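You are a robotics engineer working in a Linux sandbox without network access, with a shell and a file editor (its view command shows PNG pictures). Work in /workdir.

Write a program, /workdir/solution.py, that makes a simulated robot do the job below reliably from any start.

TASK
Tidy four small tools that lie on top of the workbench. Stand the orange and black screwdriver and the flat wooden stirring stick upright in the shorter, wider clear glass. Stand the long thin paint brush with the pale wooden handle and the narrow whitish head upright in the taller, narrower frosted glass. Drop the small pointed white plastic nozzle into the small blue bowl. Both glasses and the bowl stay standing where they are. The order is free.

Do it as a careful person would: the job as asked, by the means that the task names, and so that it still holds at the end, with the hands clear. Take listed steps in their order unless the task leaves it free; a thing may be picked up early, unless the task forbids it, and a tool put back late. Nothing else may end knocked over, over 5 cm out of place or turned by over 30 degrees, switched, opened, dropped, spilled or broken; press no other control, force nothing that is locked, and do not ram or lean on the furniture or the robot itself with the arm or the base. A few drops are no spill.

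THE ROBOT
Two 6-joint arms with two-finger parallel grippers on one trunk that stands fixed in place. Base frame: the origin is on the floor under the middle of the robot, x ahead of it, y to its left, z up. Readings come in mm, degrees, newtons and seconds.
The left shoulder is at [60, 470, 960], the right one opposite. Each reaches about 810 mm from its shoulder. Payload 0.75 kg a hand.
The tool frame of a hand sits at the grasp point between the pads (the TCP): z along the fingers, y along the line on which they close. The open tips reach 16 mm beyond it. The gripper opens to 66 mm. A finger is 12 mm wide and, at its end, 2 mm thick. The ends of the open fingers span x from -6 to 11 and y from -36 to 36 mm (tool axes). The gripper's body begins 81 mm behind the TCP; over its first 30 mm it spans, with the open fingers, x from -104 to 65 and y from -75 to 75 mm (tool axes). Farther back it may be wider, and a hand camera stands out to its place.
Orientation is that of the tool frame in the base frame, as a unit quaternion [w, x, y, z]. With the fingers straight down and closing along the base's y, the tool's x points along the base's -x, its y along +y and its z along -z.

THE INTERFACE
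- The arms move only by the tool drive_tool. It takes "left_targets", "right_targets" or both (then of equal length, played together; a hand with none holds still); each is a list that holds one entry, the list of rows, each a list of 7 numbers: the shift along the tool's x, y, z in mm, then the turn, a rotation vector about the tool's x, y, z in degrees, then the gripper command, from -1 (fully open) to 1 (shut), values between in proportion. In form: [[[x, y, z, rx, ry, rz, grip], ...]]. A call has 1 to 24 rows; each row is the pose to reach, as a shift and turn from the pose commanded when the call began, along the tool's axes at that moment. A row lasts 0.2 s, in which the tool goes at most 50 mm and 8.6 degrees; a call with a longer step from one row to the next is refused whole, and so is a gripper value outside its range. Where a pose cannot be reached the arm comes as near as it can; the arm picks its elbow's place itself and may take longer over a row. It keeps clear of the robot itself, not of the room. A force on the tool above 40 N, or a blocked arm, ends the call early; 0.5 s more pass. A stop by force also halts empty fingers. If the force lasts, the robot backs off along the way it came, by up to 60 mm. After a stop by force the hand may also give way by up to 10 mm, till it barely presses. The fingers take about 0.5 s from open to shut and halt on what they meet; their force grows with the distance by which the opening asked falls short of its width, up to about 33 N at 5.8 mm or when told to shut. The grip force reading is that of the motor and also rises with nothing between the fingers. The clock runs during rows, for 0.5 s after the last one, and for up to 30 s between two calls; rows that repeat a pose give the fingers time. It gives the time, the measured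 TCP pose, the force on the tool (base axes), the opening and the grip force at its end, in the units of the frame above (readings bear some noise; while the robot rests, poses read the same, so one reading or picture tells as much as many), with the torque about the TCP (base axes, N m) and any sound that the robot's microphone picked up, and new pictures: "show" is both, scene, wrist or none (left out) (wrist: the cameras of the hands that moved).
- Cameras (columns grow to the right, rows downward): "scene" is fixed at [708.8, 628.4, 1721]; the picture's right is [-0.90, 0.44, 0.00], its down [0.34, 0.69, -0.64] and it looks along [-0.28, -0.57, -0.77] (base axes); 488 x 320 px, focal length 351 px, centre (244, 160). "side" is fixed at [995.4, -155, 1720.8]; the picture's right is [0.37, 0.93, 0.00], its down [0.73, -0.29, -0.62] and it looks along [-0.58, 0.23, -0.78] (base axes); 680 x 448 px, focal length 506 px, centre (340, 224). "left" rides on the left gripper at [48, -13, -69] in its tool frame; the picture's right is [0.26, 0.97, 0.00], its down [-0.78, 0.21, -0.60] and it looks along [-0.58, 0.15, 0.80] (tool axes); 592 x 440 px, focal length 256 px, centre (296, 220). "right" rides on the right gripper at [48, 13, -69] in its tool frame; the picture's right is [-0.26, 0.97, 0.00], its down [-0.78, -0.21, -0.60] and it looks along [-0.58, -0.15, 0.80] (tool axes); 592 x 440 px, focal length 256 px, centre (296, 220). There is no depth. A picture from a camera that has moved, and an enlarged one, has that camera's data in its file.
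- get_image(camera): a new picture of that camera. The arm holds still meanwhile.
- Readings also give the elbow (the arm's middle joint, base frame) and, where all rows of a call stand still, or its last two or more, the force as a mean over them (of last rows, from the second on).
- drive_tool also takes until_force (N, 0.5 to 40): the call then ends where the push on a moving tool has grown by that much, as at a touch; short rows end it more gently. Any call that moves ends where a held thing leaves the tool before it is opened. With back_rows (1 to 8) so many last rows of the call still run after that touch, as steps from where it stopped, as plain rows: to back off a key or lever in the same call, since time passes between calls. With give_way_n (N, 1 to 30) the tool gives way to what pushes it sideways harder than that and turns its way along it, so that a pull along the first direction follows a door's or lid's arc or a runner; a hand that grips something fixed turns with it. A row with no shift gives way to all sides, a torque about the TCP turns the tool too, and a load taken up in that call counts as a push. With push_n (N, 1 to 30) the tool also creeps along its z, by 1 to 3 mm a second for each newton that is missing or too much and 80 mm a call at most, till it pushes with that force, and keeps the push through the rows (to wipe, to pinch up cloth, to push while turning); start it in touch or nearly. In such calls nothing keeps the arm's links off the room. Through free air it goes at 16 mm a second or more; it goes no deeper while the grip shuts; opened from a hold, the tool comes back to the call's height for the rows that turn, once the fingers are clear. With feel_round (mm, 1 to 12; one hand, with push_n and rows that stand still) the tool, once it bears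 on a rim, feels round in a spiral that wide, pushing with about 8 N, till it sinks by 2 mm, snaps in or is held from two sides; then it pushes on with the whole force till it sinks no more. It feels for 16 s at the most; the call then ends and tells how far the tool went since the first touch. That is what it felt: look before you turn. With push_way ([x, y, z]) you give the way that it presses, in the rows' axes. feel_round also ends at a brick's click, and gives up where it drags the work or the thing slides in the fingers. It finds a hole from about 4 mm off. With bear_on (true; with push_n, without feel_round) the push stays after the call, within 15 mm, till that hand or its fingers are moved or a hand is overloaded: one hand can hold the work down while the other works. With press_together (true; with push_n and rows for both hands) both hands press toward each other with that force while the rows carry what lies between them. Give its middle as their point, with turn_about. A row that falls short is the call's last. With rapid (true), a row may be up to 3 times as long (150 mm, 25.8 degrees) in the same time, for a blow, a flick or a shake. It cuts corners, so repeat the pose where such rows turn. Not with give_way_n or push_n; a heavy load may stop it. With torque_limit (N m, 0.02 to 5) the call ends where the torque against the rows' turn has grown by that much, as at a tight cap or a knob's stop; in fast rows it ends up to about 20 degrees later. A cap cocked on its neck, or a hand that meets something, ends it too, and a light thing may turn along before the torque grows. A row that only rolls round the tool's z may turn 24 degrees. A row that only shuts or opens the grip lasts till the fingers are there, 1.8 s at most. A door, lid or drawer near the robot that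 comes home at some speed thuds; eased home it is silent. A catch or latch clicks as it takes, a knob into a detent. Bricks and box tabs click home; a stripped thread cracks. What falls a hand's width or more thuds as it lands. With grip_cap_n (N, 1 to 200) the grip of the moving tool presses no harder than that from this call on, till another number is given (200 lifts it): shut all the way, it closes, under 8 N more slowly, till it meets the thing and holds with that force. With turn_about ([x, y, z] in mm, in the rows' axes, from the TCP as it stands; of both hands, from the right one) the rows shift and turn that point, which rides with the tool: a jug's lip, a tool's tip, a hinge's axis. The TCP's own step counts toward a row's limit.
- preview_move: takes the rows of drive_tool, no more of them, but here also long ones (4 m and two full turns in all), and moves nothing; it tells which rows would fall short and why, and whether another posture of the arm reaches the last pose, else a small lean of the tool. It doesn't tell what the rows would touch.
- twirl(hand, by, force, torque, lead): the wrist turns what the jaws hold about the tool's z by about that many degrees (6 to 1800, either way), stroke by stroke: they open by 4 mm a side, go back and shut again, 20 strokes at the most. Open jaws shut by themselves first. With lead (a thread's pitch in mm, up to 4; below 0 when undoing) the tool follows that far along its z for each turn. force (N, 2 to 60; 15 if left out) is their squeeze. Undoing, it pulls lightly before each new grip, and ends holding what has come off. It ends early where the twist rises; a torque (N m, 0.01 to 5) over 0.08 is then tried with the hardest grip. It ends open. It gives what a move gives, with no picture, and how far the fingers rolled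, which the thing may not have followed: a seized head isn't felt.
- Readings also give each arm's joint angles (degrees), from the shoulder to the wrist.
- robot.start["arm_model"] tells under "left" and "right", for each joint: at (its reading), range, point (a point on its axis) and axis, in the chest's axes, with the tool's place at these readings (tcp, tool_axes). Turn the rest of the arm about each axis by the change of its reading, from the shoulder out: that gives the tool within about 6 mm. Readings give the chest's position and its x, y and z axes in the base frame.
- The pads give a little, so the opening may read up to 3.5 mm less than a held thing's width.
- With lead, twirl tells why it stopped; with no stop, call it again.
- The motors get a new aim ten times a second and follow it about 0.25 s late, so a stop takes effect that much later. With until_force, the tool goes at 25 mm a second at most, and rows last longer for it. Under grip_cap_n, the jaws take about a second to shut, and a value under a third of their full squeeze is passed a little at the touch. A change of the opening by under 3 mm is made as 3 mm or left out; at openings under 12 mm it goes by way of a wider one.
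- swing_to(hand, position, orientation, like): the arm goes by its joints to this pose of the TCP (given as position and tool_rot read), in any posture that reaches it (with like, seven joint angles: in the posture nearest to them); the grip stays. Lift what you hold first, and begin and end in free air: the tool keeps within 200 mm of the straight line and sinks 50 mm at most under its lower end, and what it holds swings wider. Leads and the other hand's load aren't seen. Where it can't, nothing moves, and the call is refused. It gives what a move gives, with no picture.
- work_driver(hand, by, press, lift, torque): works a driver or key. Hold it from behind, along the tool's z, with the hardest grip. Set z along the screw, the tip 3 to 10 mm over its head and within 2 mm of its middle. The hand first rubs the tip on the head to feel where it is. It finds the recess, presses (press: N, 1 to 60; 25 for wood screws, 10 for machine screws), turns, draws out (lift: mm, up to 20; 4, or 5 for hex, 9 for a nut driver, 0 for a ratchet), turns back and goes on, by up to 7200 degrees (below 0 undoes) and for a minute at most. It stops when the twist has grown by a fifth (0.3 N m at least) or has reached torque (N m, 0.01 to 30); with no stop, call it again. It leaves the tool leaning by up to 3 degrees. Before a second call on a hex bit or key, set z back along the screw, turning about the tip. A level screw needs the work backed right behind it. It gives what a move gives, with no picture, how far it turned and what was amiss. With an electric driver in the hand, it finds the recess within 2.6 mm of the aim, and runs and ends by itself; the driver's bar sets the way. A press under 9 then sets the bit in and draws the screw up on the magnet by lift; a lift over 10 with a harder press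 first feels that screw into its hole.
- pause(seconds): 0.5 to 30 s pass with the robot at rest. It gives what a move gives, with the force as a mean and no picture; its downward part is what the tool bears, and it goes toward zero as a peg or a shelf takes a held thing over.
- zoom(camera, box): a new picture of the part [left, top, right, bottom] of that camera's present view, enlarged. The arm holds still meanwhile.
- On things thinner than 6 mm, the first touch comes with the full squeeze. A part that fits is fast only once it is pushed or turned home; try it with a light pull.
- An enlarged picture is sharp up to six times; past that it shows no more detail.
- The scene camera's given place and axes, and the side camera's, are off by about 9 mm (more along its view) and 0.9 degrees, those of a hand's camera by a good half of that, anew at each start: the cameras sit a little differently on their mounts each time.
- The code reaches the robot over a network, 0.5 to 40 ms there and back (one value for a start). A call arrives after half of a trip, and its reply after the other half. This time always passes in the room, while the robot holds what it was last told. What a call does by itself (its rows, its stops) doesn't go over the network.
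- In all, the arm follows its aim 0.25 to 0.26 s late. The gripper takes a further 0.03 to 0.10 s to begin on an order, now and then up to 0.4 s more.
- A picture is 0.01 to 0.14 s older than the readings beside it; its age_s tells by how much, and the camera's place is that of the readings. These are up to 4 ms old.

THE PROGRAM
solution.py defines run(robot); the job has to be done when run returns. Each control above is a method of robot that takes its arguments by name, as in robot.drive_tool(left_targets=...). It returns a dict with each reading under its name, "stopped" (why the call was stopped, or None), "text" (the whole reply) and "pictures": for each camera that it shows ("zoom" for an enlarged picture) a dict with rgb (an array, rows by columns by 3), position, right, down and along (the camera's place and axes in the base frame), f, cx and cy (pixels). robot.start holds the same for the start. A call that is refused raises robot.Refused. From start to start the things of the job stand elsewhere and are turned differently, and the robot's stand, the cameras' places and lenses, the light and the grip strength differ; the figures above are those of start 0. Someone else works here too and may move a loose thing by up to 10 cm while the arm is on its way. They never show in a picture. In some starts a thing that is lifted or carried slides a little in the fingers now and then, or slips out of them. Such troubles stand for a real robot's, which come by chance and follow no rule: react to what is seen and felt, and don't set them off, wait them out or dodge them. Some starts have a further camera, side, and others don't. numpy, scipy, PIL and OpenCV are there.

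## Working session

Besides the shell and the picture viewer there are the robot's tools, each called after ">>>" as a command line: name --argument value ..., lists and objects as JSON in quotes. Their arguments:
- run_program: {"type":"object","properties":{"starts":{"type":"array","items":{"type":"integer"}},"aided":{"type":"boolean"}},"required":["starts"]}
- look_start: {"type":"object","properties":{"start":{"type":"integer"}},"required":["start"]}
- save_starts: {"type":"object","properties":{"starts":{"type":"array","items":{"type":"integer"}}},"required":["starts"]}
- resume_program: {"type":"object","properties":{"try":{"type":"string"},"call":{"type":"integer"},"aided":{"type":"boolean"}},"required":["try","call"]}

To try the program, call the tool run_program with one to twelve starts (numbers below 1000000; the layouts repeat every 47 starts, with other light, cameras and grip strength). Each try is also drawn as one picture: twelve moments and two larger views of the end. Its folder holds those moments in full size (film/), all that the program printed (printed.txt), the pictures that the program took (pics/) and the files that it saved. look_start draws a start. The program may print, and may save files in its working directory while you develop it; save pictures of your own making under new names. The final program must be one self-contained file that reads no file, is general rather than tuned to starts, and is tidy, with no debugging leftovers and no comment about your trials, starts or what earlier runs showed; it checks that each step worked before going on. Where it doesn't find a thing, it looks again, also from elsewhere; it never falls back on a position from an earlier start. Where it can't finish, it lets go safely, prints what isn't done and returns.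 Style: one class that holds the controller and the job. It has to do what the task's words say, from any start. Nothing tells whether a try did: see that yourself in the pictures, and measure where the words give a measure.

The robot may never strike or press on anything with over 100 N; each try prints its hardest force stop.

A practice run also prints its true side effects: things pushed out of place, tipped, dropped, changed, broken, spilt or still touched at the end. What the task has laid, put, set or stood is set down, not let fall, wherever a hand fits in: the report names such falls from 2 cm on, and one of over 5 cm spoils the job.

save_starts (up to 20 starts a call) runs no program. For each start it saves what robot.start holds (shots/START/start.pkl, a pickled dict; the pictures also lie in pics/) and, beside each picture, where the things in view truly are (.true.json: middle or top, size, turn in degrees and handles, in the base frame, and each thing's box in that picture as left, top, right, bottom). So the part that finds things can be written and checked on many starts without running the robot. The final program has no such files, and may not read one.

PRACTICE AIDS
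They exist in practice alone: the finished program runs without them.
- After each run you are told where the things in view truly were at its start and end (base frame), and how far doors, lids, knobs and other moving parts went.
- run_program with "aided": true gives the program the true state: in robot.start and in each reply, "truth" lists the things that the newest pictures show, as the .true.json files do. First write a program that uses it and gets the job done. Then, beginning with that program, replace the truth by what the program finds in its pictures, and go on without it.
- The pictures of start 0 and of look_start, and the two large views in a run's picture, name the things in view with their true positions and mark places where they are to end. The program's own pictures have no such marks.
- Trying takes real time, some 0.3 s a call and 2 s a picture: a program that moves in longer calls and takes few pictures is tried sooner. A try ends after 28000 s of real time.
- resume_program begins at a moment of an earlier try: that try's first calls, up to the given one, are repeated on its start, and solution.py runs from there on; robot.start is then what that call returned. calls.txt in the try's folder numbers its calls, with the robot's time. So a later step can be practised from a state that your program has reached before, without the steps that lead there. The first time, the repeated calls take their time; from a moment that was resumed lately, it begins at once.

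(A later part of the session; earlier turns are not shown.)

```bash
cd /workdir && sed -n 1,370p dev/src/50_control.py
```

```text
# ---------------------------------------------------------------- the controller and the job

PARKED = {"left": (250.0, 470.0, 1200.0), "right": (250.0, -470.0, 1200.0)}
SURVEY = {"left": [(480, 330), (560, 230), (520, 60)], "right": [(480, -200), (580, -100), (520, 60)]}
FOUND = {"screwdriver": 0.45, "brush": 0.5, "stick": 0.58, "nozzle": 0.66, "clear glass": 0.42, "frosted glass": 0.37,
         "bowl": 0.55}  # the least quality of a fit that counts, anywhere on the bench
EXPECTED = {"screwdriver": 0.33, "brush": 0.33, "stick": 0.33, "nozzle": 0.45, "clear glass": 0.3, "frosted glass": 0.3,
            "bowl": 0.45}  # and where the thing is expected
HELD = 0.39  # and where it is in a hand
GLASS_STATIONS = ((1, 3), (0.57, 4), (0.12, 3))  # shares of the way down still to go at which a thing is measured,
BOWL_STATIONS = ((1, 6), (0.3, 6))  # each with its tolerance
ROUNDS = 20  # of taking stock and putting one tool away
STOCK = ("bowl", "frosted glass", "clear glass", "brush", "screwdriver", "stick", "nozzle")  # in the order sought
RIVALS = {"clear glass": "frosted glass", "frosted glass": "clear glass"}


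class Setback(Exception):
    """A step did not work; the job takes stock and goes on from what it finds."""


class Tidier:
    def __init__(self, robot):
        self.robot, self.state = robot, dict(robot.start)
        self.random = np.random.default_rng(0)
        self.cameras = {name: view_of(name, picture) for name, picture in robot.start["pictures"].items()}
        self.fixed = [name for name in self.cameras if name not in HANDS]
        self.arms = {}
        for hand in HANDS:
            arm = arm_from_model(self.state["arm_model"][hand], np.array(self.state["chest position"]))
            arm.command, arm.aim = self.tool(hand), self.joints(hand)
            arm.way, arm.trim, arm.opening = np.zeros(6), np.zeros(6), FULL_OPENING
            arm.load = arm.way_out = None
            arm.mount = arm.given_mount = np.linalg.inv(arm.command) @ self.cameras[hand].given
            arm.error = np.eye(4)  # the true tool pose in the frame of the one that is read
            self.arms[hand] = arm
        self.height, self.area, self.map = BENCH_HEIGHT, WORK_AREA, None
        self.things, self.clutter = {}, np.zeros((0, 3))  # where each thing was last seen; points of all else
        self.found, self.done = set(), set()  # what the last look showed at all, and showed put away
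        self.handled, self.delivered = set(), set()  # what has been gripped, and let go in its glass or bowl
        self.attempts = dict.fromkeys(HOMES, 0)

    # ------------------------------------------------------------ moving

    def tool(self, hand):
        """The tool pose as the motors read it."""
        w, x, y, z = self.state[hand + "_tool_rot"]
        return pose(Rotation.from_quat([x, y, z, w]).as_matrix(), self.state[hand + "_position"])

    def joints(self, hand):
        return np.array(self.state[hand + "_joint angles"])[JOINTS]

    def width(self, hand):
        return self.state[hand + "_gripper_width"]

    def drive(self, hand, poses, **options):
        """Commands these tool poses, one a row."""
        arm, rows = self.arms[hand], []
        for target in poses:
            last = rows[-1] if rows else arm.command
            count = int(np.max(np.array(gap(last, target)) / [48, 8.2])) + 1
            rows.extend(between(last, target, np.arange(1, count + 1) / count))
        grip = 1 - 2 * arm.opening / FULL_OPENING
        for part in np.array_split(np.array(rows), -(-len(rows) // 24)):
            steps = np.linalg.inv(arm.command) @ part
            table = np.column_stack([steps[:, :3, 3], turn_of(steps[:, :3, :3]), np.full(len(part), grip)])
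            self.state.update(self.robot.drive_tool(**{hand + "_targets": [table.tolist()]}, **options))
            if self.state["stopped"]:
                arm.command, arm.aim, arm.trim = self.tool(hand), self.joints(hand), np.zeros(6)
                raise Setback(f"the {hand} hand was stopped: {self.state['stopped']}")
            arm.command = part[-1]

    def grip(self, hand, opening, **options):
        arm = self.arms[hand]
        arm.opening = min(opening, FULL_OPENING)
        self.drive(hand, [arm.command] * 3, **options)

    def follow(self, hand, waypoints, speed):
        """Moves through joint waypoints, leading each joint by its friction."""
        arm, commands = self.arms[hand], []
        for q in eased(np.array([arm.aim, *waypoints]), arm, speed):
            arm.way = np.where(np.abs(q - arm.aim) > 0.08, np.sign(q - arm.aim), arm.way)
            arm.aim = q
            commands.append(q + arm.trim + friction_lead(arm, q, arm.way))
        self.drive(hand, forward(arm, np.array(commands))[0])
        if np.abs(self.joints(hand) - arm.aim).max() > 15:
            arm.aim = self.joints(hand)
            raise Setback(f"the {hand} arm did not follow its way")

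    def settle(self, hand, tolerance=2.0, rounds=4):
        """Trims the command until the readings show the pose aimed at."""
        arm = self.arms[hand]
        for _ in range(rounds):
            distance, angle = gap(self.tool(hand), forward(arm, arm.aim)[0])
            if distance < tolerance and angle < tolerance / 2:
                return
            miss = np.clip(arm.aim - self.joints(hand), -2, 2)
            miss[np.abs(miss) < 0.12] = 0
            arm.trim = np.clip(arm.trim + np.where(miss * arm.way < 0, 0.5, 0.9) * miss, -3, 3)
            arm.way = np.where(miss != 0, np.sign(miss), arm.way)
            self.drive(hand, [forward(arm, arm.aim + arm.trim + friction_lead(arm, arm.aim, arm.way))[0]])

    def glide(self, hand, tool, speed=15):
        """Moves straight to a tool pose, as it would read."""
        arm = self.arms[hand]
        waypoints = inverse(arm, between(forward(arm, arm.aim)[0], tool, np.linspace(0, 1, 7)))
        if joint_room(arm, waypoints).min() < -5 or np.abs(np.diff(waypoints, axis=0)).max() > 40:
            raise Setback(f"the {hand} hand cannot go straight on")
        self.follow(hand, waypoints[1:], speed)

    def travel(self, hand, tool):
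        """Moves around all obstacles to a tool pose, as it would read."""
        arm = self.arms[hand]
        goal, room = inverse(arm, tool), self.room(hand)
        if joint_room(arm, goal) < -5:
            raise Setback(f"the {hand} hand cannot reach its goal")
        if np.abs(goal - arm.aim).max() < 0.5:
            return
        for _ in range(3):
            waypoints, free = route(room, arm, goal, self.width(hand), arm.load, self.random)
            if free > 4:
                arm.trim = np.zeros(6)
                return self.follow(hand, waypoints, 30 if arm.load else 42)
        raise Setback(f"the {hand} hand finds no free way")

    def park(self):
        for hand in sorted(HANDS, key=lambda hand: -self.tool(hand)[0, 3]):
            self.travel(hand, pose(axes(-UP, -heading(0.0)), PARKED[hand]))
            if self.arms[hand].opening < FULL_OPENING:
                self.grip(hand, FULL_OPENING)

    def room(self, hand, without=(), other_at=None):
        """What a hand has to keep clear of."""
        other = self.arms[other_hand(hand)]
        held = [arm.load.name for arm in self.arms.values() if arm.load]
        points = [self.skin_of(name) for name in self.things if name not in [*without, *held]]
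        q = other.aim[None] if other_at is None else np.vstack([other.aim, other_at])
        return Record(things=cKDTree(np.concatenate([self.clutter, *points])), height=self.height,
                      arm=cKDTree(arm_balls(other, q, FULL_OPENING, other.load)[0].reshape(-1, 3)))

    def skin_of(self, name):
        return placed(self.things[name], skin(SHAPES[name]))

    # ------------------------------------------------------------ looking

    def enlarged(self, whole, points, pixel_size=1.0):
        """A view of these points at about pixel_size mm a pixel, stitched from enlarged pictures."""
        pixels, depth = project(whole, points)
        size = np.array(whole.rgb.shape[1::-1])
        low, high = np.maximum(pixels.min(0) - 8, 0), np.minimum(pixels.max(0) + 8, size)
        if depth.min() < 20 or np.any(high - low < 4):
            return []
        times = int(np.clip(round(depth.mean() / whole.f / pixel_size), 1, 6))
        tile = size / times
        count = np.ceil((high - low) / tile - 0.08).clip(1, times).astype(int)
        span = count * np.floor(tile)
        first = np.round(np.clip((low + high - span) / 2, 0, size - span))
        tiles = []
        for index in np.ndindex(*count):
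            corner = np.minimum(first + index * np.floor(tile), np.floor(size - tile))
            reply = self.robot.zoom(camera=whole.name, box=[*corner.tolist(), *(corner + tile).tolist()])
            tiles.append(view_of(whole.name, reply["pictures"]["zoom"], whole.frame))
        return [stitch(tiles)]

    def fixed_views(self, points, pixel_size=1.0):
        return [view for name in self.fixed for view in self.enlarged(self.cameras[name], points, pixel_size)]

    def hand_view(self, hand):
        """A new picture from a hand's camera, posed by what is known of that arm's error."""
        arm = self.arms[hand]
        view = view_of(hand, self.robot.get_image(camera=hand)["pictures"][hand])
        view.tool = view.given @ np.linalg.inv(arm.given_mount)
        view.frame = view.tool @ arm.error @ arm.mount
        return view

    def learn_error(self, view):
        arm = self.arms[view.name]
        arm.error = np.linalg.inv(view.tool) @ view.frame @ np.linalg.inv(arm.mount)

    def aligned_views(self, hand):
        """A hand's new view, if the bench's grain tells where it was taken from."""
        if (self.tool(hand) @ self.arms[hand].mount)[2, 2] > -0.2:
            return []
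        view = self.hand_view(hand)
        if align(view, self.map, self.height) < 14:
            return []
        self.learn_error(view)
        return [view]

    def watch(self, hand, points, other_at=None, least_distance=280):
        """Takes a hand to where its camera sees these points, out of the other arm's and the cameras' way."""
        arm, middle, count = self.arms[hand], points.mean(0), 5000
        outward = np.degrees(np.arctan2(*(middle - arm.shoulder)[1::-1]))
        way, slant = outward + self.random.normal(0, 30, count), np.radians(self.random.uniform(25, 74, (count, 1)))
        along = heading(way) * np.sin(slant) - UP * np.cos(slant)
        distance = self.random.uniform(least_distance, 700, count)
        right = heading(way + 90 + self.random.normal(0, 15, count))
        eyes = middle - distance[:, None] * along
        tools = pose(axes(along, right), eyes) @ np.linalg.inv(arm.error @ arm.mount)
        cost = awkwardness(self.room(hand, other_at=other_at), arm, tools, FULL_OPENING, wanted=35)
        cost += (np.maximum(slant[:, 0] - 1, 0) / 0.25) ** 2
        cost += ((distance - 340) / 250) ** 2 + (np.maximum(self.height + 200 - tools[:, 2, 3], 0) / 40) ** 2
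        tools, eyes, cost = (a[np.argsort(cost)[:150]] for a in (tools, eyes, cost))
        if not np.isfinite(cost[0]):
            raise Setback(f"the {hand} hand finds no place to look from")
        other = self.arms[other_hand(hand)]
        own = arm_balls(arm, np.nan_to_num(inverse(arm, tools)), FULL_OPENING)
        cost += 3 * hidden_share(eyes, points, own[0][:, :12], own[1][:12])
        cost += 4 * hidden_share(eyes, points, *arm_balls(other, other.aim if other_at is None else other_at[0], 30))
        for name in self.fixed:
            eye = self.cameras[name].frame[:3, 3]
            cost += 2 * hidden_share(eye, points, *own)
            cost += (unit((eyes - middle) * [1, 1, 0]) @ unit((eye - middle) * [1, 1, 0])) ** 2 / len(self.fixed)
        self.travel(hand, tools[np.argmin(cost)])

    def look_down(self, hand, spot):
        """Points a hand's camera at a spot of the bench from high above."""
        arm, target = self.arms[hand], np.array([*spot, self.height])
        outward = unit((target - arm.shoulder) * [1, 1, 0])
        rotation = axes(0.15 * outward - UP, -outward)
        self.travel(hand, pose(rotation, target - 320 * rotation @ unit([-0.65, 0, 0.75])))

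    def area_points(self):
        return np.array([(x, y, self.height + z) for x in (220, 800) for y in (-320, 520) for z in (0, 100)])

    def survey(self):
        """Looks the bench over with all cameras, and brings their views into one frame."""
        self.park()
        fixed = sorted(self.fixed_views(self.area_points()), key=lambda view: -view.f)
        taken = []
        for hand in HANDS:
            for spot in SURVEY[hand]:
                self.look_down(hand, spot)
                taken.append(self.hand_view(hand))
            self.park()
            arm = self.arms[hand]
            mount = measured_mount([view for view in taken if view.name == hand], arm.given_mount)
            arm.mount = arm.mount if mount is None else mount
        views = fixed[:1]
        for view in 2 * (fixed[1:] + taken):
            if not any(view is known for known in views):
                if align(view, merge([top_view(known, self.height) for known in views]), self.height):
                    views.append(view)
        for view in taken:
            view.given = view.tool @ self.arms[view.name].mount
        for _ in range(2):
            self.height = adjust(views, self.height)
        self.map = merge([top_view(view, self.height) for view in views])
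        for view in views:
            if view.name in HANDS:
                self.learn_error(view)
            else:
                self.cameras[view.name].frame = view.frame
        self.fixed = [view.name for view in views if view.name not in HANDS]
        self.area = bench_area(views, self.height)
        return views

    def is_other_thing(self, name, fit, views):
        """Whether a fit lies on a thing already found, or is better explained by the other glass."""
        if name in RIVALS and refine(views, SHAPES[RIVALS[name]], fit.frame, STANDING).score > fit.score:
            return True
        middle = middle_of(name, fit.frame)
        if name == "nozzle" and np.any(norm(self.clutter[:, :2] - middle[:2]) < 10):
            return True
        return any(norm(self.skin_of(other) - middle).min() < 10 for other in self.found & set(HOMES))

    def fit_in_place(self, name, views):
        shape = SHAPES[name]
        spread = STANDING if name in FLOORS else (1.5, 0.2, 0, 0.3, 3, 10) if shape.flat else (3, 1.5, 0, 1.5, 3, 5)
        return refine(views, shape, self.things[name], spread)

    def find_inside(self, name, views, least_quality):
        """Whether a tool is seen in its glass or bowl."""
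        shape, home, frame = SHAPES[name], self.things[HOMES[name]], self.things[name]
        fit = refine(views, shape, frame, (2, 2, 6 * shape.flat, 3, 3, 2))
        if fit.quality < FOUND[name] and name != "nozzle":
            fit = max(fit, search_around(views, shape, frame, (7, 7, 20 * shape.flat, 8, 8, 3), 60), key=merit)
        if fit.quality < FOUND[name] - 0.05 or not is_inside(name, fit.frame, home):
            fit = max(fit, search_inside(views, name, home), key=merit)
        if fit.quality < least_quality or not is_inside(name, fit.frame, home):
            return False
        self.things[name] = fit.frame
        return True

    def find_on_bench(self, name, views):
        """Whether a thing is seen where it was, or else near there, or else anywhere on the bench."""
        if name in self.things and name not in self.handled:
            fit = self.fit_in_place(name, views)
            if fit.quality > EXPECTED[name] + 0.1 * (name in HOMES) and max(gap(fit.frame, self.things[name])) < 5:
                self.things[name] = fit.frame
                return True
        areas = [self.area]
        if name in self.things:
            near = middle_of(name, self.things[name])[:2, None] + [-200, 200]
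            areas.insert(0, np.clip(near, self.area[:, :1], self.area[:, 1:]))
        for area in areas:
            for fit in search(views, name, self.height, area):
                if fit.quality > FOUND[name] and not self.is_other_thing(name, fit, views):
                    self.things[name] = fit.frame
                    return True
        return False

    def find(self, name, views):
        """Looks for a thing in these views, first where it was left, and notes where it is."""
        self.found.discard(name)
        self.done.discard(name)
        may_be_inside = name in self.handled and HOMES[name] in self.found
        delivered = may_be_inside and name in self.delivered
        if not (delivered and self.find_inside(name, views, EXPECTED[name]) or self.find_on_bench(name, views)
                or may_be_inside and not delivered and self.find_inside(name, views, FOUND[name] - 0.1)):
            return False
        self.found.add(name)
        if name in HOMES and HOMES[name] in self.found and is_inside(name, self.things[name], self.things[HOMES[name]]):
            self.done.add(name)
        return True

    def overview(self):
        """Views of the whole bench from the fixed cameras and from both hands."""
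        self.park()
        views = self.fixed_views(self.area_points())
        for hand in HANDS:
            self.watch(hand, ring(np.array([*SURVEY[hand][1], self.height + 40]), 100), least_distance=380)
            views += self.aligned_views(hand)
        return views

    def take_stock(self):
        """Finds every thing anew; for what is missed, the hands look again from elsewhere."""
        first = self.map is None
        views = self.survey() if first else self.overview()
        self.found = set()
        missing = [name for name in STOCK if not self.find(name, views)]
        likely = [HOMES[name] if name in self.handled else name for name in missing] + missing
        spots = [self.things[name][:2, 3] for name in likely if name in self.things] + SURVEY["left"] + SURVEY["right"]
        for spot in spots[:8]:
            if not missing:
                break
            print("looking again for", ", ".join(missing))
            for hand in HANDS:
                with suppress(Setback):
                    self.watch(hand, ring(np.array([*spot, self.height + 30]), 40))
                    views = views + self.aligned_views(hand)
            missing = [name for name in missing if not self.find(name, views)]
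        if first:
            known = np.concatenate([np.zeros((1, 3))] + [self.skin_of(name) for name in self.things])
            self.clutter = clutter(views, self.height, self.area, known)
        self.park()

    def has_moved(self, name, views):
        """Fits a thing near where it was; True if that place shows and the thing is no longer just there."""
        frame, fit = self.things[name], self.fit_in_place(name, views)
        if SHAPES[name].glass and 0.2 < fit.quality < EXPECTED[name] and gap(frame, fit.frame)[0] < 2:
            return False
        if fit.quality < EXPECTED[name] + 0.07 * (name in HOMES):
            return fit.seen > 0.7
        self.things[name] = fit.frame
        return max(gap(frame, fit.frame)) > 10

    def held(self, hand):
        """The frame of what a hand holds."""
        arm = self.arms[hand]
        return self.tool(hand) @ arm.error @ arm.load.frame

    def tool_for(self, hand, frames, load=None):
        """The tool poses, as they would read, that bring what a hand holds to these frames."""
        arm = self.arms[hand]
        return frames @ np.linalg.inv(arm.error @ (load or arm.load).frame)

    def refit_load(self, hand, views):
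        """Measures how a thing lies in the hand; False if it has slid far there or does not show clearly."""
```

```bash
cd /workdir && sed -n 370,700p dev/src/50_control.py
```

```text
        """Measures how a thing lies in the hand; False if it has slid far there or does not show clearly."""
        arm = self.arms[hand]
        load, tool = arm.load, self.tool(hand) @ arm.error
        fit = fit_held(views, load.name, tool, load.frame)
        distance, angle = gap(self.held(hand), fit.frame)
        if fit.quality < HELD:
            return load.name == "nozzle" or (fit.quality > 0.28 and distance < 6 and angle < 3)
        load.frame = np.linalg.inv(tool) @ fit.frame
        return distance < 35 and angle < 10

    # ------------------------------------------------------------ planning

    def rests_of(self, name):
        """Frames in which a tool may be let go in its glass or bowl, and what each costs."""
        home = shifted(np.eye(4), self.things[HOMES[name]][:3, 3])
        sharing = {other: np.linalg.inv(home) @ self.things[other] for other in self.inside(HOMES[name])}
        frames, cost = rests(name, self.random, sharing)
        tops = placed(frames, UP[None] * SHAPES[name].length)[:, 0, :2] + home[:2, 3]
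        for other in set(self.things) - self.done - {name, HOMES[name], "bowl", "nozzle"}:
            cost += (50 / (cKDTree(self.skin_of(other)[:, :2]).query(tops)[0] + 30)) ** 2
        return home @ frames, cost

    def inside(self, home):
        return [name for name in self.done if HOMES[name] == home]

    def placing(self, hand, load, rooms, rests):
        """The cost of the best of these rests for what a hand holds, and that rest."""
        arm, name, opening = self.arms[hand], load.name, load.opening
        tools = self.tool_for(hand, rests[0], load)
        left = np.argsort(rests[1] + strain(arm, inverse(arm, tools)))[:600]
        frames, tools = rests[0][left], tools[left]
        above = self.tool_for(hand, raised(name, frames), load)
        cost = rests[1][left] + awkwardness(rooms[0], arm, tools, opening)
        for room, poses, carried in ((rooms[0], above, load), (rooms[0], (tools + above) / 2, None),
                                     (rooms[1], (tools + above) / 2, load), (rooms[0], leaving(name, tools), None)):
            left = np.isfinite(cost)
            cost[left] += 0.5 * awkwardness(room, arm, poses[left], opening, carried, wanted=12)
        left = np.argsort(cost)[:40]
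        frames, cost, q = frames[left], cost[left], np.nan_to_num(inverse(arm, above[left]))
        lower_end = self.things[HOMES[name]][:3, 3] + np.outer([0.5, 1, 1.4], UP * SHAPES[HOMES[name]].length)
        for camera in self.fixed:
            cost += 0.7 * hidden_share(self.cameras[camera].frame[:3, 3], lower_end, *arm_balls(arm, q, opening))
        return cost.min(), frames[np.argmin(cost)]

    def rooms(self, hand, name):
        """What a hand must keep clear of, and what the thing in it must."""
        return self.room(hand, [name]), self.room(hand, [name, HOMES[name], *self.inside(HOMES[name])])

    def plan(self, name):
        """The hand and grip with which a tool is best picked up and put away, or None."""
        shape, rests, best = SHAPES[name], self.rests_of(name), Record(cost=np.inf)
        frames = [self.things[name]] + shape.flat * [self.things[name] @ pose(np.diag([1, -1, -1]), UP * shape.length)]
        for kind, hand, frame in product(GRIPS[name], HANDS, frames):
            arm, rooms, opening = self.arms[hand], self.rooms(hand, name), kind[0]
            choices, costs = grips(name, frame, self.height, *kind)
            tools = frame @ choices @ np.linalg.inv(arm.error)
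            for distance, width in ((0, opening), (35, FULL_OPENING), (HOVER, FULL_OPENING)):
                costs += awkwardness(rooms[0], arm, backed(tools, distance), width) * (1 if distance == 0 else 0.4)
            for i in np.argsort(costs)[:25]:
                if costs[i] >= best.cost:
                    break
                load = Record(name=name, frame=np.linalg.inv(choices[i]), opening=opening)
                lifting = awkwardness(rooms[0], arm, backed(tools[i], [45, HOVER]), opening, load).mean()
                cost = costs[i] + 0.3 * lifting + min(self.placing(hand, load, rooms, rests)[0], DETOUR)
                if cost < best.cost:
                    best = Record(cost=cost, name=name, hand=hand, frame=frame, grip=choices[i], opening=opening)
        return best if np.isfinite(best.cost) else None

    def is_pinned(self, name):
        """Whether another tool lies across this one."""
        own = self.skin_of(name)
        for other in self.found & set(HOMES) - self.done - {name}:
            points = self.skin_of(other)
            distance, index = cKDTree(own[:, :2]).query(points[:, :2])
            if np.any(distance < 5) and np.mean(points[distance < 5, 2] - own[index[distance < 5], 2]) > 0:
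                return True
        return False

    def next_plan(self):
        """A plan for the first tool, in the order of HOMES, that lies free and can be put away with ease."""
        plans = []
        for name in HOMES:
            if name not in self.done and {name, HOMES[name]} <= self.found:
                plan = self.plan(name)
                if plan:
                    plan.cost += 7 * self.attempts[name] + 60 * self.is_pinned(name)
                    plan.cost += 45 * (name == "stick" and "screwdriver" not in self.done)
                    if plan.cost < 12:
                        return plan
                    plans.append(plan)
        return min(plans, key=lambda plan: plan.cost, default=None)

    # ------------------------------------------------------------ the job

    def holds(self, hand):
        load = self.arms[hand].load
        return load is not None and self.width(hand) > 0.5 * load.width

    def pick(self, plan):
        """Steers a hand onto a tool by its camera, pinches the tool and lifts it."""
        name, hand, arm = plan.name, plan.hand, self.arms[plan.hand]
        self.things[name] = plan.frame
        self.attempts[name] += 1

        def goal(distance):
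            return backed(self.things[name] @ plan.grip, distance) @ np.linalg.inv(arm.error)

        self.travel(hand, goal(HOVER))
        arm.way_out = goal(HOVER)
        spot = goal(0)[:3, 3]
        near = [other for other in self.found - self.done if norm(self.skin_of(other) - spot).min() < 200]
        for distance, watched in ((HOVER, near), (35, [name])):
            self.glide(hand, goal(distance))
            for _ in range(3):
                self.settle(hand)
                views = self.aligned_views(hand)
                views += self.fixed_views(np.concatenate([self.skin_of(other) for other in watched]), 1.2)
                for other in watched:
                    if self.has_moved(other, views):
                        raise Setback(f"the {other} has been moved")
                if distance == HOVER or max(np.array(gap(self.tool(hand), goal(distance))) / [4, 1.5]) < 1:
                    break
                self.glide(hand, goal(distance))
        self.grip(hand, plan.opening)
        self.glide(hand, goal(-PRESS.get(name, 0)), 10)
        self.settle(hand, rounds=2)
        if gap(self.tool(hand), goal(0))[0] > 9:
            raise Setback(f"the {hand} hand does not get down to the {name}")
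        self.grip(hand, 0, grip_cap_n=SQUEEZE.get(name, 200))
        shape = SHAPES[name]
        width = 2 * np.interp(plan.grip[2, 3], shape.heights, shape.radii)
        if not max(width - 8, 1.5) < self.width(hand) < width + 6:
            raise Setback(f"the {hand} hand missed the {name}")
        self.handled.add(name)
        self.delivered.discard(name)
        in_hand = np.linalg.inv(plan.grip)
        in_hand[:3, :3] = axes(in_hand[:3, 2], in_hand[:3, 0] * [1, 0, 1])
        arm.load = Record(name=name, frame=in_hand, opening=plan.opening, width=self.width(hand))
        self.glide(hand, goal(HOVER))
        arm.way_out = None
        self.check_hold(hand)
        self.refit_load(hand, self.aligned_views(hand) + self.fixed_views(self.load_points(hand)))

    def load_points(self, hand):
        return placed(self.held(hand), skin(SHAPES[self.arms[hand].load.name]))

    def check_hold(self, hand):
        if not self.holds(hand):
            raise Setback(f"the {self.arms[hand].load.name} has slipped out of the {hand} hand")

    def find_home(self, hand):
        """Looks from several places for the glass or bowl of what a hand holds."""
        home, watcher = HOMES[self.arms[hand].load.name], other_hand(hand)
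        print(f"the {home} is not where it was")
        self.back_out(hand)
        views = self.fixed_views(self.area_points())
        for spot in middle_of(home, self.things[home]) + 100 * heading(np.array([0.0, 120, 240])):
            with suppress(Setback):
                self.watch(watcher, ring(spot, 60), least_distance=380)
                views += self.aligned_views(watcher)
        if not self.find(home, views):
            raise Setback(f"the {home} is not to be seen")
        for other in self.inside(home):
            self.find(other, views)

    def observe(self, hand, with_load):
        """Measures the home of what a hand holds, and that thing; False if one of them is not as expected."""
        self.check_hold(hand)
        home = HOMES[self.arms[hand].load.name]
        own = self.aligned_views(hand) if with_load else []
        points = np.concatenate([self.skin_of(home)] + with_load * [self.load_points(hand)])
        views = self.fixed_views(points)
        views += [view for whole in self.aligned_views(other_hand(hand)) for view in self.enlarged(whole, points, 0.8)]
        if self.has_moved(home, views):
            self.find_home(hand)
            return False
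        return not with_load or self.refit_load(hand, own + views)

    def lower(self, hand, rest):
        """Lowers a held thing to its rest, steering by the cameras; False if that has to be planned anew."""
        arm, name = self.arms[hand], self.arms[hand].load.name
        rest = np.linalg.inv(self.things[HOMES[name]]) @ rest

        def goal(share):
            return self.tool_for(hand, raised(name, self.things[HOMES[name]] @ rest, share))

        for share, tolerance in BOWL_STATIONS if name == "nozzle" else GLASS_STATIONS:
            for _ in range(4):
                if joint_room(arm, inverse(arm, np.array([goal(share), goal(0)]))).min() < 0:
                    return False
                self.glide(hand, goal(share))
                self.settle(hand, rounds=3)
                arm.way_out = goal(1)
                if share < 1 and (self.tool(hand) - goal(share))[2, 3] > (5 if share > 0.3 else 9):
                    print(f"the {name} meets something on its way down")
                    return False
                if not self.observe(hand, True):
                    return False
                miss = norm((self.held(hand) - raised(name, self.things[HOMES[name]] @ rest, share))[:2, 3])
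                if share < 1 and miss > 3.5 * tolerance:
                    print(f"the {name} is off its way down")
                    return False
                if miss < tolerance:
                    break
        self.glide(hand, goal(0), 8)
        self.settle(hand, rounds=2)
        self.check_hold(hand)
        return True

    def bring_over(self, hand, rest):
        """Carries a held tool over its rest, with the other hand watching; False if its home has been moved."""
        arm, name = self.arms[hand], self.arms[hand].load.name
        above, tool = self.tool_for(hand, np.array([raised(name, rest), rest]))
        postures = inverse(arm, np.array([above, tool, leaving(name, tool)]))
        sights = self.things[HOMES[name]][:3, 3] + np.outer([0.2, 0.7, 1.2, 1.7], UP * SHAPES[HOMES[name]].length)
        with suppress(Setback):
            self.watch(other_hand(hand), sights, postures)
        if not self.observe(hand, False):
            return False
        self.travel(hand, above)
        return True

    def put(self, hand):
        """Sets a held tool into its glass or bowl and lets go."""
        arm, name = self.arms[hand], self.arms[hand].load.name
        for _ in range(6):
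            self.back_out(hand)
            cost, rest = self.placing(hand, arm.load, self.rooms(hand, name), self.rests_of(name))
            if cost > 2 * DETOUR:
                break
            try:
                if self.bring_over(hand, rest) and self.lower(hand, rest):
                    self.delivered.add(name)
                    return self.let_go(hand, leaving(name, forward(arm, arm.aim)[0]))
            except Setback as setback:
                if not self.holds(hand):
                    raise
                print(setback)
        raise Setback(f"the {hand} hand finds no way to put the {name} away")

    def let_go(self, hand, way_out):
        arm = self.arms[hand]
        if self.holds(hand):
            self.things[arm.load.name] = self.held(hand)
        opening, arm.load, arm.way_out = arm.load.opening, None, way_out
        self.grip(hand, opening, grip_cap_n=200)
        self.back_out(hand)

    def back_out(self, hand):
        """Returns a hand from among the things to free air."""
        arm = self.arms[hand]
        way_out, arm.way_out, arm.trim = arm.way_out, None, np.clip(arm.trim, -1, 1)
        for _ in range(0 if way_out is None else 3):
            with suppress(Setback):
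                return self.glide(hand, way_out)

    def lay_down(self, hand):
        """Lays a held tool on a free part of the bench, as flat as the grip allows."""
        arm, room, count = self.arms[hand], self.room(hand), 8000
        name, opening = arm.load.name, arm.load.opening
        spots = self.random.uniform(self.area[:, 0] + 80, [620, 300], (count, 2))
        tools = pose(axes(self.random.normal(0, 0.4, (count, 3)) - UP, self.random.normal(size=(count, 3))),
                     np.column_stack([spots, np.zeros(count)]))
        points = np.vstack([placed(arm.load.frame, skin(SHAPES[name])[::5]), fingertips(opening)])
        tools[:, 2, 3] = self.height + 2 - placed(tools, points)[..., 2].min(1)
        middles, tools = middle_of(name, tools @ arm.load.frame), tools @ np.linalg.inv(arm.error)
        cost = ((middles[:, 2] - self.height) / 10) ** 2 + np.where(within(self.area, middles, 90), 0, np.inf)
        for home in self.found & set(FLOORS):
            cost += (np.maximum(190 - norm((middles - self.things[home][:3, 3])[:, :2]), 0) / 40) ** 2
        cost += awkwardness(room, arm, tools, opening) + awkwardness(room, arm, backed(tools, HOVER), opening, arm.load)
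        cost += awkwardness(room, arm, shifted(tools, 25 * UP), opening, arm.load, wanted=25)
        if not np.isfinite(cost.min()):
            raise Setback(f"the {hand} hand finds no place for the {name}")
        tool = tools[np.argmin(cost)]
        self.travel(hand, backed(tool, HOVER))
        self.glide(hand, tool, 10)
        self.let_go(hand, backed(tool, HOVER))

    def free_hands(self):
        """Leaves both hands empty and in free air, whatever a setback has interrupted."""
        for hand, arm in self.arms.items():
            if self.holds(hand):
                self.back_out(hand)
                self.lay_down(hand)
            elif arm.load:
                self.let_go(hand, backed(self.tool(hand), 60))
            elif arm.way_out is not None:
                self.grip(hand, max(arm.opening, self.width(hand) + 15, 40), grip_cap_n=200)
                self.back_out(hand)

    def run(self):
        idle = 0
        for _ in range(ROUNDS):
            try:
                self.free_hands()
                self.take_stock()
                plan = self.next_plan()
                idle = 0 if plan else idle + 1
                if len(self.done) == len(HOMES) or idle > 2:
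                    break
                if plan:
                    self.pick(plan)
                    self.put(plan.hand)
            except (Setback, self.robot.Refused) as setback:
                print(setback)
        with suppress(Setback, self.robot.Refused):
            self.free_hands()
            self.park()
        for name in HOMES:
            print(f"the {name} is in the {HOMES[name]}" if name in self.done else f"not done: the {name}")


def run(robot):
    Tidier(robot).run()
```

```bash
cd /workdir && cat dev/devtail.py dev/log.sh dev/common.py dev/build.sh dev/ed.py
```

```text
# ================================================================ DEV recorder
import pickle, time, traceback, os
TN={'screwdriver':'cross screwdriver','brush':'sash brush','stick':'stirring stick','nozzle':'cartridge nozzle','clear glass':'drinking glass','frosted glass':'frosted glass','bowl':'small bowl'}
np.set_printoptions(precision=1,suppress=True,linewidth=200)
class Dev:
    log=open('dev.log','w'); csv=open('force.txt','w'); calls=0; truth={}; me=None; n=0; t=0; depth=0
    NOSIDE=False; kept=set()
def say(*a): print(f'[{Dev.calls} t{Dev.t:.0f} c{time.process_time():.0f}]',*a,file=Dev.log,flush=True)
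_print=print
def print(*a,**k):
    if 'file' not in k: say('>>>',*a)
    _print(*a,**k)
class Spy:
    def __init__(s,r):
        s.r=r; s.start=dict(r.start); s.Refused=r.Refused; s.note(r.start)
        if Dev.NOSIDE: s.start['pictures']={k:v for k,v in s.start['pictures'].items() if k!='side'}
    def note(s,o):
        for t in o.get('truth') or []: Dev.truth[t['name']]=t
        Dev.t=o.get('t',Dev.t)
    def __getattr__(s,n):
        def f(**k):
            Dev.calls+=1; o=getattr(s.r,n)(**k); s.note(o)
            if n=='drive_tool':
                h='left' if 'left_targets' in k else 'right'; _print(Dev.calls,h,*o[h+'_joint angles'],*o[h+'_force'],int(bool(o['stopped'])),file=Dev.csv,flush=True)
            return o
        return f
def tr(name):
    t=Dev.truth.get(TN[name]); return f"true {t['centre']} tilt {t['tilt']} z {t['foot_top_z']}" if t else ''
def mid(name,F): return (F[:3,3]+F[:3,2]*SHAPES[name].length/2)
def er(name,F):
    t=Dev.truth.get(TN[name]); return (mid(name,F)-t['centre']).round(0) if t else ''
def shot(tag,views,items):
    ims=[]
    for v in views[:6]:
        P=[pixels_of(v,facing(SHAPES[k],F[None],v.frame[:3,3]),SHAPES[k].outline.reshape(-1,3))[0] for k,F in items]
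        px=np.concatenate(P); lo,hi=px.min(0),px.max(0); c=(lo+hi)/2; s=360/(max(hi-lo)*1.3+20)
        M=np.array([[s,0,180-s*c[0]],[0,s,180-s*c[1]]],float); im=cv2.warpAffine(v.rgb,M,(360,360),flags=cv2.INTER_AREA)
        for p in px@M[:,:2].T+M[:,2]:
            if 0<=p.min() and p.max()<359: im[int(p[1]+.5),int(p[0]+.5)]=(255,0,255)
        ims.append(im)
    Dev.n+=1
    if ims: cv2.imwrite(f'v{Dev.n:03d}_{tag}.jpg',np.hstack(ims)[...,::-1],[1,92])
    return Dev.n
def keep(tag,obj):
    def clean(o):
        if isinstance(o,list): return [clean(x) for x in o]
        if isinstance(o,Record) and hasattr(o,'rgb'): return Record(**{**vars(o),'cache':{}})
        return o
    pickle.dump({k:clean(v) for k,v in obj.items()},open(f'k{Dev.n:03d}_{tag}.pkl','wb'))
_refine=refine; FITS=[]
def refine(*a,**k):
    f=_refine(*a,**k); FITS.append(f); return f
def fits(): return ' '.join(f'q{f.quality:.2f}/s{f.seen:.1f}' for f in FITS[-6:])
def wrap(name):
    def deco(after):
        old=getattr(Tidier,name)
        def new(self,*a,**k): return after(self,lambda: old(self,*a,**k),*a,**k)
        setattr(Tidier,name,new)
    return deco
@wrap('find')
def _(s,go,name,views):
    FITS.clear(); r=go(); n=''
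    if not r or name in s.done: n=shot('find_'+name[:5],views,[(name,s.things[name])] if name in s.things else [(name,FITS[0].frame)] if FITS else [])
    if not r or (name in s.handled and name not in Dev.kept): keep('find',dict(views=views,name=name,things=s.things,height=s.height,area=s.area,truth=Dev.truth)); Dev.kept.add(name) if name in s.done else 0
    say('find',name,r,'done' if name in s.done else '',n,fits(),'err '+str(er(name,s.things[name])) if r else '','tilt %.0f'%np.degrees(np.arccos(s.things[name][2,2])) if r else '',tr(name)); return r
@wrap('has_moved')
def _(s,go,name,views):
    FITS.clear(); F=s.things[name]; r=go(); n=shot('moved_'+name[:5],views,[(name,FITS[-1].frame)]) if r or name in HOMES else ''
    if r: keep('moved',dict(views=views,name=name,frame=F))
    say('  has_moved',name,r,n,fits(),mid(name,FITS[-1].frame)-mid(name,F),len(views)); return r
@wrap('refit_load')
def _(s,go,hand,views):
    FITS.clear(); L=s.arms[hand].load; F=s.held(hand); pv=np.linalg.inv(L.frame)[2,3]
    try: r=None; r=go(); return r
    finally:
        W=s.held(hand); n=shot('load',views,[(L.name,W)]); keep('load',dict(views=views,name=L.name,frame=F,pivot=pv,truth=Dev.truth))
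        d=np.linalg.inv(F)@W
        say('  load',r,n,''.join(v.name[1] for v in views),'q',' '.join('%.2f'%f.quality for f in FITS[:1]+sorted(FITS[1:],key=merit)[-1:]),'d',d[:3,3].round(0),turn_of(d[:3,:3]).round(0),'foot',(W[:3,3]-s.things[HOMES[L.name]][:3,3]).round(0),'err',er(L.name,W),'w%.1f'%s.width(hand))
@wrap('aligned_views')
def _(s,go,hand):
    r=go(); E=s.arms[hand].error; say('  align',hand,bool(r),'err',turn_of(E[:3,:3]),E[:3,3]); return r
@wrap('plan')
def _(s,go,name):
    r=go()
    say('plan',name,(r.hand,round(r.cost,1),'at',r.grip[:3,3],'z',r.grip[:3,2].round(2).tolist(),'x',r.grip[:3,0].round(1).tolist(),s.is_pinned(name)) if r else None); return r
@wrap('settle')
def _(s,go,hand,**k):
    c=Dev.calls; T0=s.tool(hand); go(); a=s.arms[hand]; T=s.tool(hand); G=forward(a,a.aim)[0]
    say('  settle',hand,Dev.calls-c,T0[:3,3]-G[:3,3],T[:3,3]-G[:3,3],'%.1f'%gap(T,G)[1],'F',np.array(s.state[hand+'_force']),'trim',a.trim)
@wrap('travel')
def _(s,go,hand,tool):
    c=Dev.calls; go()
    if Dev.calls>c: say('  travel',hand,tool[:3,3],'q',s.arms[hand].aim,'free %.0f'%Dev.free)
_route=route
def route(*a):
    r=_route(*a); Dev.free=r[1]; return r
@wrap('grip')
def _(s,go,hand,opening,**k):
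    go(); a=s.arms[hand]; say('  grip',hand,opening,'->',s.width(hand),s.state[hand+'_finger_force'],'tcp',(s.tool(hand)@a.error)[:3,3])
@wrap('pick')
def _(s,go,plan): say('PICK',plan.name); go()
@wrap('put')
def _(s,go,hand): say('PUT'); go()
@wrap('survey')
def _(s,go):
    r=go(); say('survey',len(r),s.height,s.fixed,[(a.mount-a.given_mount)[:3,3] for a in s.arms.values()]); keep('survey',dict(views=r,height=s.height)); return r
def run(robot):
    try: Tidier(Spy(robot)).run()
    except BaseException: say(traceback.format_exc()); raise
    finally: say('END')
#!/bin/sh
# usage: log.sh RUN [pattern to drop]
grep -v "${2:-settle\|align\|travel\|find .* True  *q\|has_moved .* False\|grip .* 66}" /workdir/runs/$1/dev.log | cut -c1-${3:-230}
import pickle, json, glob, os, numpy as np, cv2
def load(n):
    s=pickle.load(open(f'/workdir/shots/{n}/start.pkl','rb'))
    tr={}
    for f in glob.glob(f'/workdir/shots/{n}/pics/*.true.json'):
        for t in json.load(open(f))['things']: tr[t['name']]=t
    return s,tr
def sheet(ims,cols,path,scale=1):
    h=max(i.shape[0] for i in ims); w=max(i.shape[1] for i in ims)
    rows=(len(ims)+cols-1)//cols
    S=np.zeros((rows*h,cols*w,3),np.uint8)
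    for k,i in enumerate(ims):
        if i.ndim==2: i=np.dstack([i]*3)
        S[k//cols*h:k//cols*h+i.shape[0],k%cols*w:k%cols*w+i.shape[1]]=i
    if scale!=1: S=cv2.resize(S,None,fx=scale,fy=scale,interpolation=cv2.INTER_CUBIC if scale>1 else cv2.INTER_AREA)
    cv2.imwrite(path,S[...,::-1])
np.set_printoptions(precision=1,suppress=True,linewidth=220)
def src(g,*names):
    for f in sorted(glob.glob('/workdir/dev/src/*.py')):
        if not names or os.path.basename(f)[:2] in names: exec(compile(open(f).read(),f,'exec'),g)
def survey(n): return pickle.load(open(f'/workdir/runs/009_start{n}/survey.pkl','rb'))
TN={'screwdriver':'cross screwdriver','brush':'sash brush','stick':'stirring stick','nozzle':'cartridge nozzle','clear glass':'drinking glass','frosted glass':'frosted glass','bowl':'small bowl'}
def true_frames(truth,g):
    T={t['name']:t for t in truth}; out={}
    for k,n in TN.items():
        if n not in T: continue
        t=T[n]; c=np.array(t['centre']); L=g['SHAPES'][k].length; h=g['heading'](np.array(float(t['yaw']))); UP=g['UP']
        if k=='screwdriver': z=g['unit'](h-.047*UP); c=c+[0,0,-3.5]
        elif k=='brush':
            e=np.radians(90-t['tilt']); z=g['heading'](np.array(t['yaw']-90.))*np.cos(e)+UP*np.sin(e)
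        elif k in('stick','nozzle'): z=h; c=c+[0,0,.5]
        else: z=UP
        out[k]=g['pose'](g['axes'](z,UP if z is not UP else np.array([1.,0,0])),c-z*L/2)
    return out
def reg(n): return pickle.load(open(f'/tmp/reg{n}.pkl','rb'))
def overlay(g,view,shape,frame,size=200,span=None):
    F=g['facing'](shape,frame[None],view.frame[:3,3]); px=g['pixels_of'](view,F,shape.outline.reshape(-1,3))[0]
    lo,hi=px.min(0),px.max(0); c=(lo+hi)/2; s=size/(span or (max(hi-lo)*1.25+10))
    if not np.isfinite(s) or not g['inside'](view,c,-30): return np.zeros((size,size,3),np.uint8)
    M=np.array([[s,0,size/2-s*c[0]],[0,s,size/2-s*c[1]]],np.float64)
    im=cv2.warpAffine(view.rgb,M,(size,size),flags=cv2.INTER_CUBIC)
    for p in px@M[:,:2].T+M[:,2]:
        x,y=np.round(p).astype(int)
        if 0<=x<size and 0<=y<size: im[y,x]=(255,0,255)
    return im
#!/bin/sh
# usage: build.sh [final|noside]
cd /workdir/dev
cat src/*.py > ../solution.py
if [ "$1" != final ]; then cat devtail.py >> ../solution.py; fi
if [ "$1" = noside ]; then sed -i 's/NOSIDE=False/NOSIDE=True/' ../solution.py; fi
python -c "import ast;ast.parse(open('../solution.py').read())"; wc -l ../solution.py
def sub(path,old,new):
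    s=open(path).read(); assert s.count(old)==1,(path,s.count(old),old); open(path,'w').write(s.replace(old,new,1))
def between(path,a,b,new):
    s=open(path).read(); i=s.index(a); j=s.index(b,i) if b else len(s); open(path,'w').write(s[:i]+new+s[j:])
G,C,T,P,K=['/workdir/dev/src/'+n for n in ('10_geometry.py','20_cameras.py','30_things.py','40_planning.py','50_control.py')]
D='/workdir/dev/devtail.py'
```

```bash
cd /workdir && ls runs/015_start68 | head -80 | tr '\n' ' '; echo; dev/log.sh 015_start68 "settle\|align\|travel\|has_moved .* False\|grip .* 66" 200 | head -60
```

```text
calls.txt dev.log film film.png force.txt k000_survey.pkl k001_find.pkl k002_find.pkl k003_find.pkl k004_find.pkl k005_find.pkl k006_find.pkl k007_find.pkl k008_find.pkl k009_find.pkl k010_find.pkl k011_find.pkl k012_find.pkl k017_load.pkl k018_load.pkl k019_load.pkl k020_load.pkl k021_load.pkl k022_find.pkl k023_find.pkl k024_find.pkl k025_find.pkl k026_find.pkl k027_find.pkl k028_find.pkl k029_find.pkl k031_moved.pkl k033_find.pkl k034_find.pkl k035_find.pkl k036_find.pkl k037_find.pkl k038_find.pkl k039_find.pkl k040_find.pkl k041_find.pkl k042_find.pkl k045_load.pkl k046_load.pkl k047_load.pkl k048_load.pkl k049_load.pkl k051_find.pkl k052_find.pkl k053_find.pkl k054_find.pkl k055_find.pkl k056_find.pkl k057_find.pkl k058_find.pkl k061_load.pkl k062_load.pkl k063_load.pkl k064_load.pkl k065_load.pkl k066_load.pkl k067_find.pkl k070_find.pkl k071_find.pkl k072_find.pkl k073_find.pkl k074_find.pkl k075_find.pkl k076_find.pkl k080_find.pkl k081_find.pkl k082_find.pkl k083_find.pkl k084_find.pkl k085_find.pkl k086_find.pkl k090_find.pkl k091_find.pkl k092_find.pkl k093_find.pkl 
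[22 t20 c6] survey 7 880.5281153353155 ['scene'] [array([-7. ,  1.3, -5. ]), array([-5.5, -3.5,  1.4])]
[22 t20 c8] find bowl True   q0.86/s3.9 q0.79/s3.9 q0.31/s3.3 q0.35/s1.8 err [3. 4. 0.] tilt 0 true [669.0, -152.0, 902.0] tilt 0 z [880.0, 924.0]
[22 t20 c11] find frosted glass True   q0.57/s3.5 q0.28/s3.1 q0.26/s2.0 q0.26/s1.9 q0.25/s3.5 err [ 2.  1. -0.] tilt 0 true [477.0, 244.0, 938.0] tilt 0 z [880.0, 995.0]
[22 t20 c14] find clear glass True   q0.59/s3.0 q0.33/s1.9 q0.32/s1.8 q0.25/s3.5 q0.28/s3.1 err [3. 0. 0.] tilt 0 true [548.0, 67.0, 929.0] tilt 0 z [880.0, 978.0]
[22 t20 c18] find brush True   q0.70/s3.5 q0.70/s3.5 q0.60/s3.4 q0.63/s3.4 err [3. 2. 2.] tilt 74 true [409.0, 360.0, 922.0] tilt 75 z [871.0, 973.0]
[22 t20 c20] find screwdriver True   q0.56/s3.2 q0.28/s2.9 q0.28/s2.6 q0.36/s2.2 err [ 2. -0. -3.] tilt 94 true [470.0, 150.0, 895.0] tilt 0 z [880.0, 911.0]
[22 t20 c23] find stick False  1 q0.44/s4.0 q0.45/s3.6 q0.44/s3.6 q0.44/s3.6   true [374.0, -15.0, 882.0] tilt 0 z [880.0, 885.0]
[22 t20 c24] find nozzle False  2 q0.43/s6.7 q0.39/s5.6 q0.35/s8.0 q0.43/s7.4   true [405.0, -168.0, 887.0] tilt 1 z [879.0, 895.0]
[22 t20 c24] >>> looking again for stick, nozzle
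[26 t51 c28] find stick False  3 q0.49/s4.8 q0.48/s5.1 q0.47/s4.9 q0.40/s4.7   true [374.0, -15.0, 882.0] tilt 0 z [880.0, 885.0]
[26 t51 c30] find nozzle False  4 q0.50/s8.0 q0.47/s8.5 q0.45/s9.3 q0.44/s7.9   true [405.0, -168.0, 887.0] tilt 1 z [879.0, 895.0]
[26 t51 c30] >>> looking again for stick, nozzle
[30 t61 c35] find stick False  5 q0.53/s6.1 q0.51/s6.4 q0.51/s6.4 q0.50/s6.7   true [374.0, -15.0, 882.0] tilt 0 z [880.0, 885.0]
[30 t61 c37] find nozzle False  6 q0.48/s10.8 q0.53/s10.8 q0.46/s11.8 q0.38/s10.6   true [405.0, -168.0, 887.0] tilt 1 z [879.0, 895.0]
[30 t61 c37] >>> looking again for stick, nozzle
[34 t72 c41] find stick False  7 q0.53/s7.2 q0.52/s7.6 q0.54/s6.9 q0.48/s5.9   true [374.0, -15.0, 882.0] tilt 0 z [880.0, 885.0]
[34 t72 c43] find nozzle False  8 q0.54/s12.3 q0.50/s11.8 q0.46/s13.0 q0.36/s13.3   true [405.0, -168.0, 887.0] tilt 1 z [879.0, 895.0]
[34 t72 c43] >>> looking again for stick, nozzle
[38 t83 c49] find stick False  9 q0.53/s7.9 q0.52/s7.4 q0.42/s8.6 q0.48/s5.9   true [374.0, -15.0, 882.0] tilt 0 z [880.0, 885.0]
[38 t83 c51] find nozzle False  10 q0.49/s12.2 q0.50/s11.8 q0.46/s13.0 q0.54/s12.2   true [405.0, -168.0, 887.0] tilt 1 z [879.0, 895.0]
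[38 t83 c51] >>> looking again for stick, nozzle
[42 t94 c56] find stick True   q0.53/s9.2 q0.53/s8.3 q0.68/s7.6 q0.43/s9.4 err [2. 1. 0.] tilt 90 true [374.0, -15.0, 882.0] tilt 0 z [880.0, 885.0]
[42 t94 c58] find nozzle False  11 q0.51/s14.2 q0.47/s15.5 q0.49/s12.4 q0.54/s12.4   true [405.0, -168.0, 887.0] tilt 1 z [879.0, 895.0]
[42 t94 c58] >>> looking again for nozzle
[46 t106 c62] find nozzle False  12 q0.51/s15.2 q0.47/s16.9 q0.49/s14.6 q0.56/s15.0   true [405.0, -168.0, 887.0] tilt 1 z [879.0, 895.0]
[48 t115 c63] plan screwdriver ('left', np.float64(10.3), 'at', array([ 11.6,   4.2, 128.5]), 'z', [-0.88, -0.32, 0.34], 'x', [-0.3, -0.1, -0.9], False)
[48 t115 c63] PICK screwdriver
[58 t127 c65]   grip left 28 -> 28.1 0.0 tcp [489.6 134.8 933. ]
[61 t131 c65]   grip left 0 -> 5.0 27.9 tcp [498.1 147.9 901.2]
[64 t133 c65]   load True 17 ec q 0.61 d [ 4. -1.  1.] [-0. -1.  0.] foot [-208.   54.  101.] err [ 2.  1. -3.] w5.0
[64 t133 c65] PUT
[76 t147 c67]   load True 18 ci q 0.54 d [-17.   5.  -1.] [-0.  7.  0.] foot [ 24.  10. 137.] err [5. 0. 2.] w5.0
[84 t151 c68]   load True 19 ci q 0.61 d [-1. -0. -1.] [-0.  0.  0.] foot [  7.  13. 137.] err [ 6. -1.  0.] w5.0
[89 t155 c68]   load True 20 ci q 0.59 d [-1.  1.  0.] [ 0. -0.  0.] foot [ 6. 11. 86.] err [7. 0. 1.] w5.0
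[93 t157 c69]   load True 21 ci q 0.59 d [ 0.  2. -1.] [ 0. -0. -0.] foot [ 4.  5. 30.] err [ 7. -1.  2.] w5.0
[95 t161 c69]   grip left 28 -> 28.1 0.0 tcp [ 542.3   86.1 1026.5]
[109 t181 c70] find bowl True   q0.81/s2.6 err [3. 3. 0.] tilt 0 true [669.0, -152.0, 902.0] tilt 0 z [880.0, 924.0]
[109 t181 c71] find frosted glass True   q0.46/s1.3 err [ 2.  1. -0.] tilt 0 true [477.0, 244.0, 938.0] tilt 0 z [880.0, 995.0]
[109 t181 c71] find clear glass True   q0.59/s1.8 err [ 2.  1. -0.] tilt 0 true [548.0, 67.0, 929.0] tilt 0 z [880.0, 978.0]
[109 t181 c71] find brush True   q0.61/s1.3 err [3. 0. 2.] tilt 74 true [409.0, 360.0, 922.0] tilt 75 z [871.0, 973.0]
[109 t181 c71] find screwdriver True done 22 q0.63/s2.5 err [ 3. -4.  2.] tilt 5 true [554.0, 87.0, 993.0] tilt 92 z [889.0, 1097.0]
[109 t181 c71] find stick True   q0.48/s1.1 err [ 3. -0.  0.] tilt 90 true [374.0, -15.0, 882.0] tilt 0 z [880.0, 885.0]
[109 t181 c72] find nozzle False  23 q0.45/s3.8 q0.42/s3.7 q0.34/s3.8 q0.32/s3.7   true [405.0, -168.0, 887.0] tilt 1 z [879.0, 895.0]
[109 t181 c72] >>> looking again for nozzle
[113 t187 c73] find nozzle False  24 q0.45/s5.2 q0.43/s4.9 q0.44/s4.8 q0.44/s5.1   true [405.0, -168.0, 887.0] tilt 1 z [879.0, 895.0]
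[113 t187 c73] >>> looking again for nozzle
[117 t192 c75] find nozzle False  25 q0.46/s7.7 q0.47/s7.2 q0.48/s7.9 q0.48/s7.6   true [405.0, -168.0, 887.0] tilt 1 z [879.0, 895.0]
[117 t192 c75] >>> looking again for nozzle
[121 t199 c78] find nozzle False  26 q0.47/s9.3 q0.48/s8.7 q0.49/s9.3 q0.49/s9.0   true [405.0, -168.0, 887.0] tilt 1 z [879.0, 895.0]
[121 t199 c78] >>> looking again for nozzle
[125 t206 c81] find nozzle False  27 q0.51/s11.5 q0.49/s9.8 q0.46/s10.6 q0.49/s11.8   true [405.0, -168.0, 887.0] tilt 1 z [879.0, 895.0]
[125 t206 c81] >>> looking again for nozzle
[129 t213 c84] find nozzle False  28 q0.49/s13.2 q0.49/s9.8 q0.46/s10.6 q0.48/s12.9   true [405.0, -168.0, 887.0] tilt 1 z [879.0, 895.0]
[129 t213 c84] >>> looking again for nozzle
[133 t220 c87] find nozzle False  29 q0.50/s15.9 q0.49/s10.9 q0.51/s15.5 q0.46/s11.9   true [405.0, -168.0, 887.0] tilt 1 z [879.0, 895.0]
[135 t229 c88] plan stick ('right', np.float64(0.7), 'at', array([ 15. ,   0. , 177.6]), 'z', [-0.98, -0.0, -0.17], 'x', [-0.2, 0.0, 1.0], False)
[135 t229 c88] PICK stick
[146 t240 c89]   has_moved stick True 31 q-0.03/s0.9 [-4.  0.  0.] 2
[146 t240 c89] >>> the stick has been moved
[159 t254 c90] find bowl True   q0.76/s1.8 err [3. 4. 0.] tilt 0 true [669.0, -152.0, 902.0] tilt 0 z [880.0, 924.0]
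```

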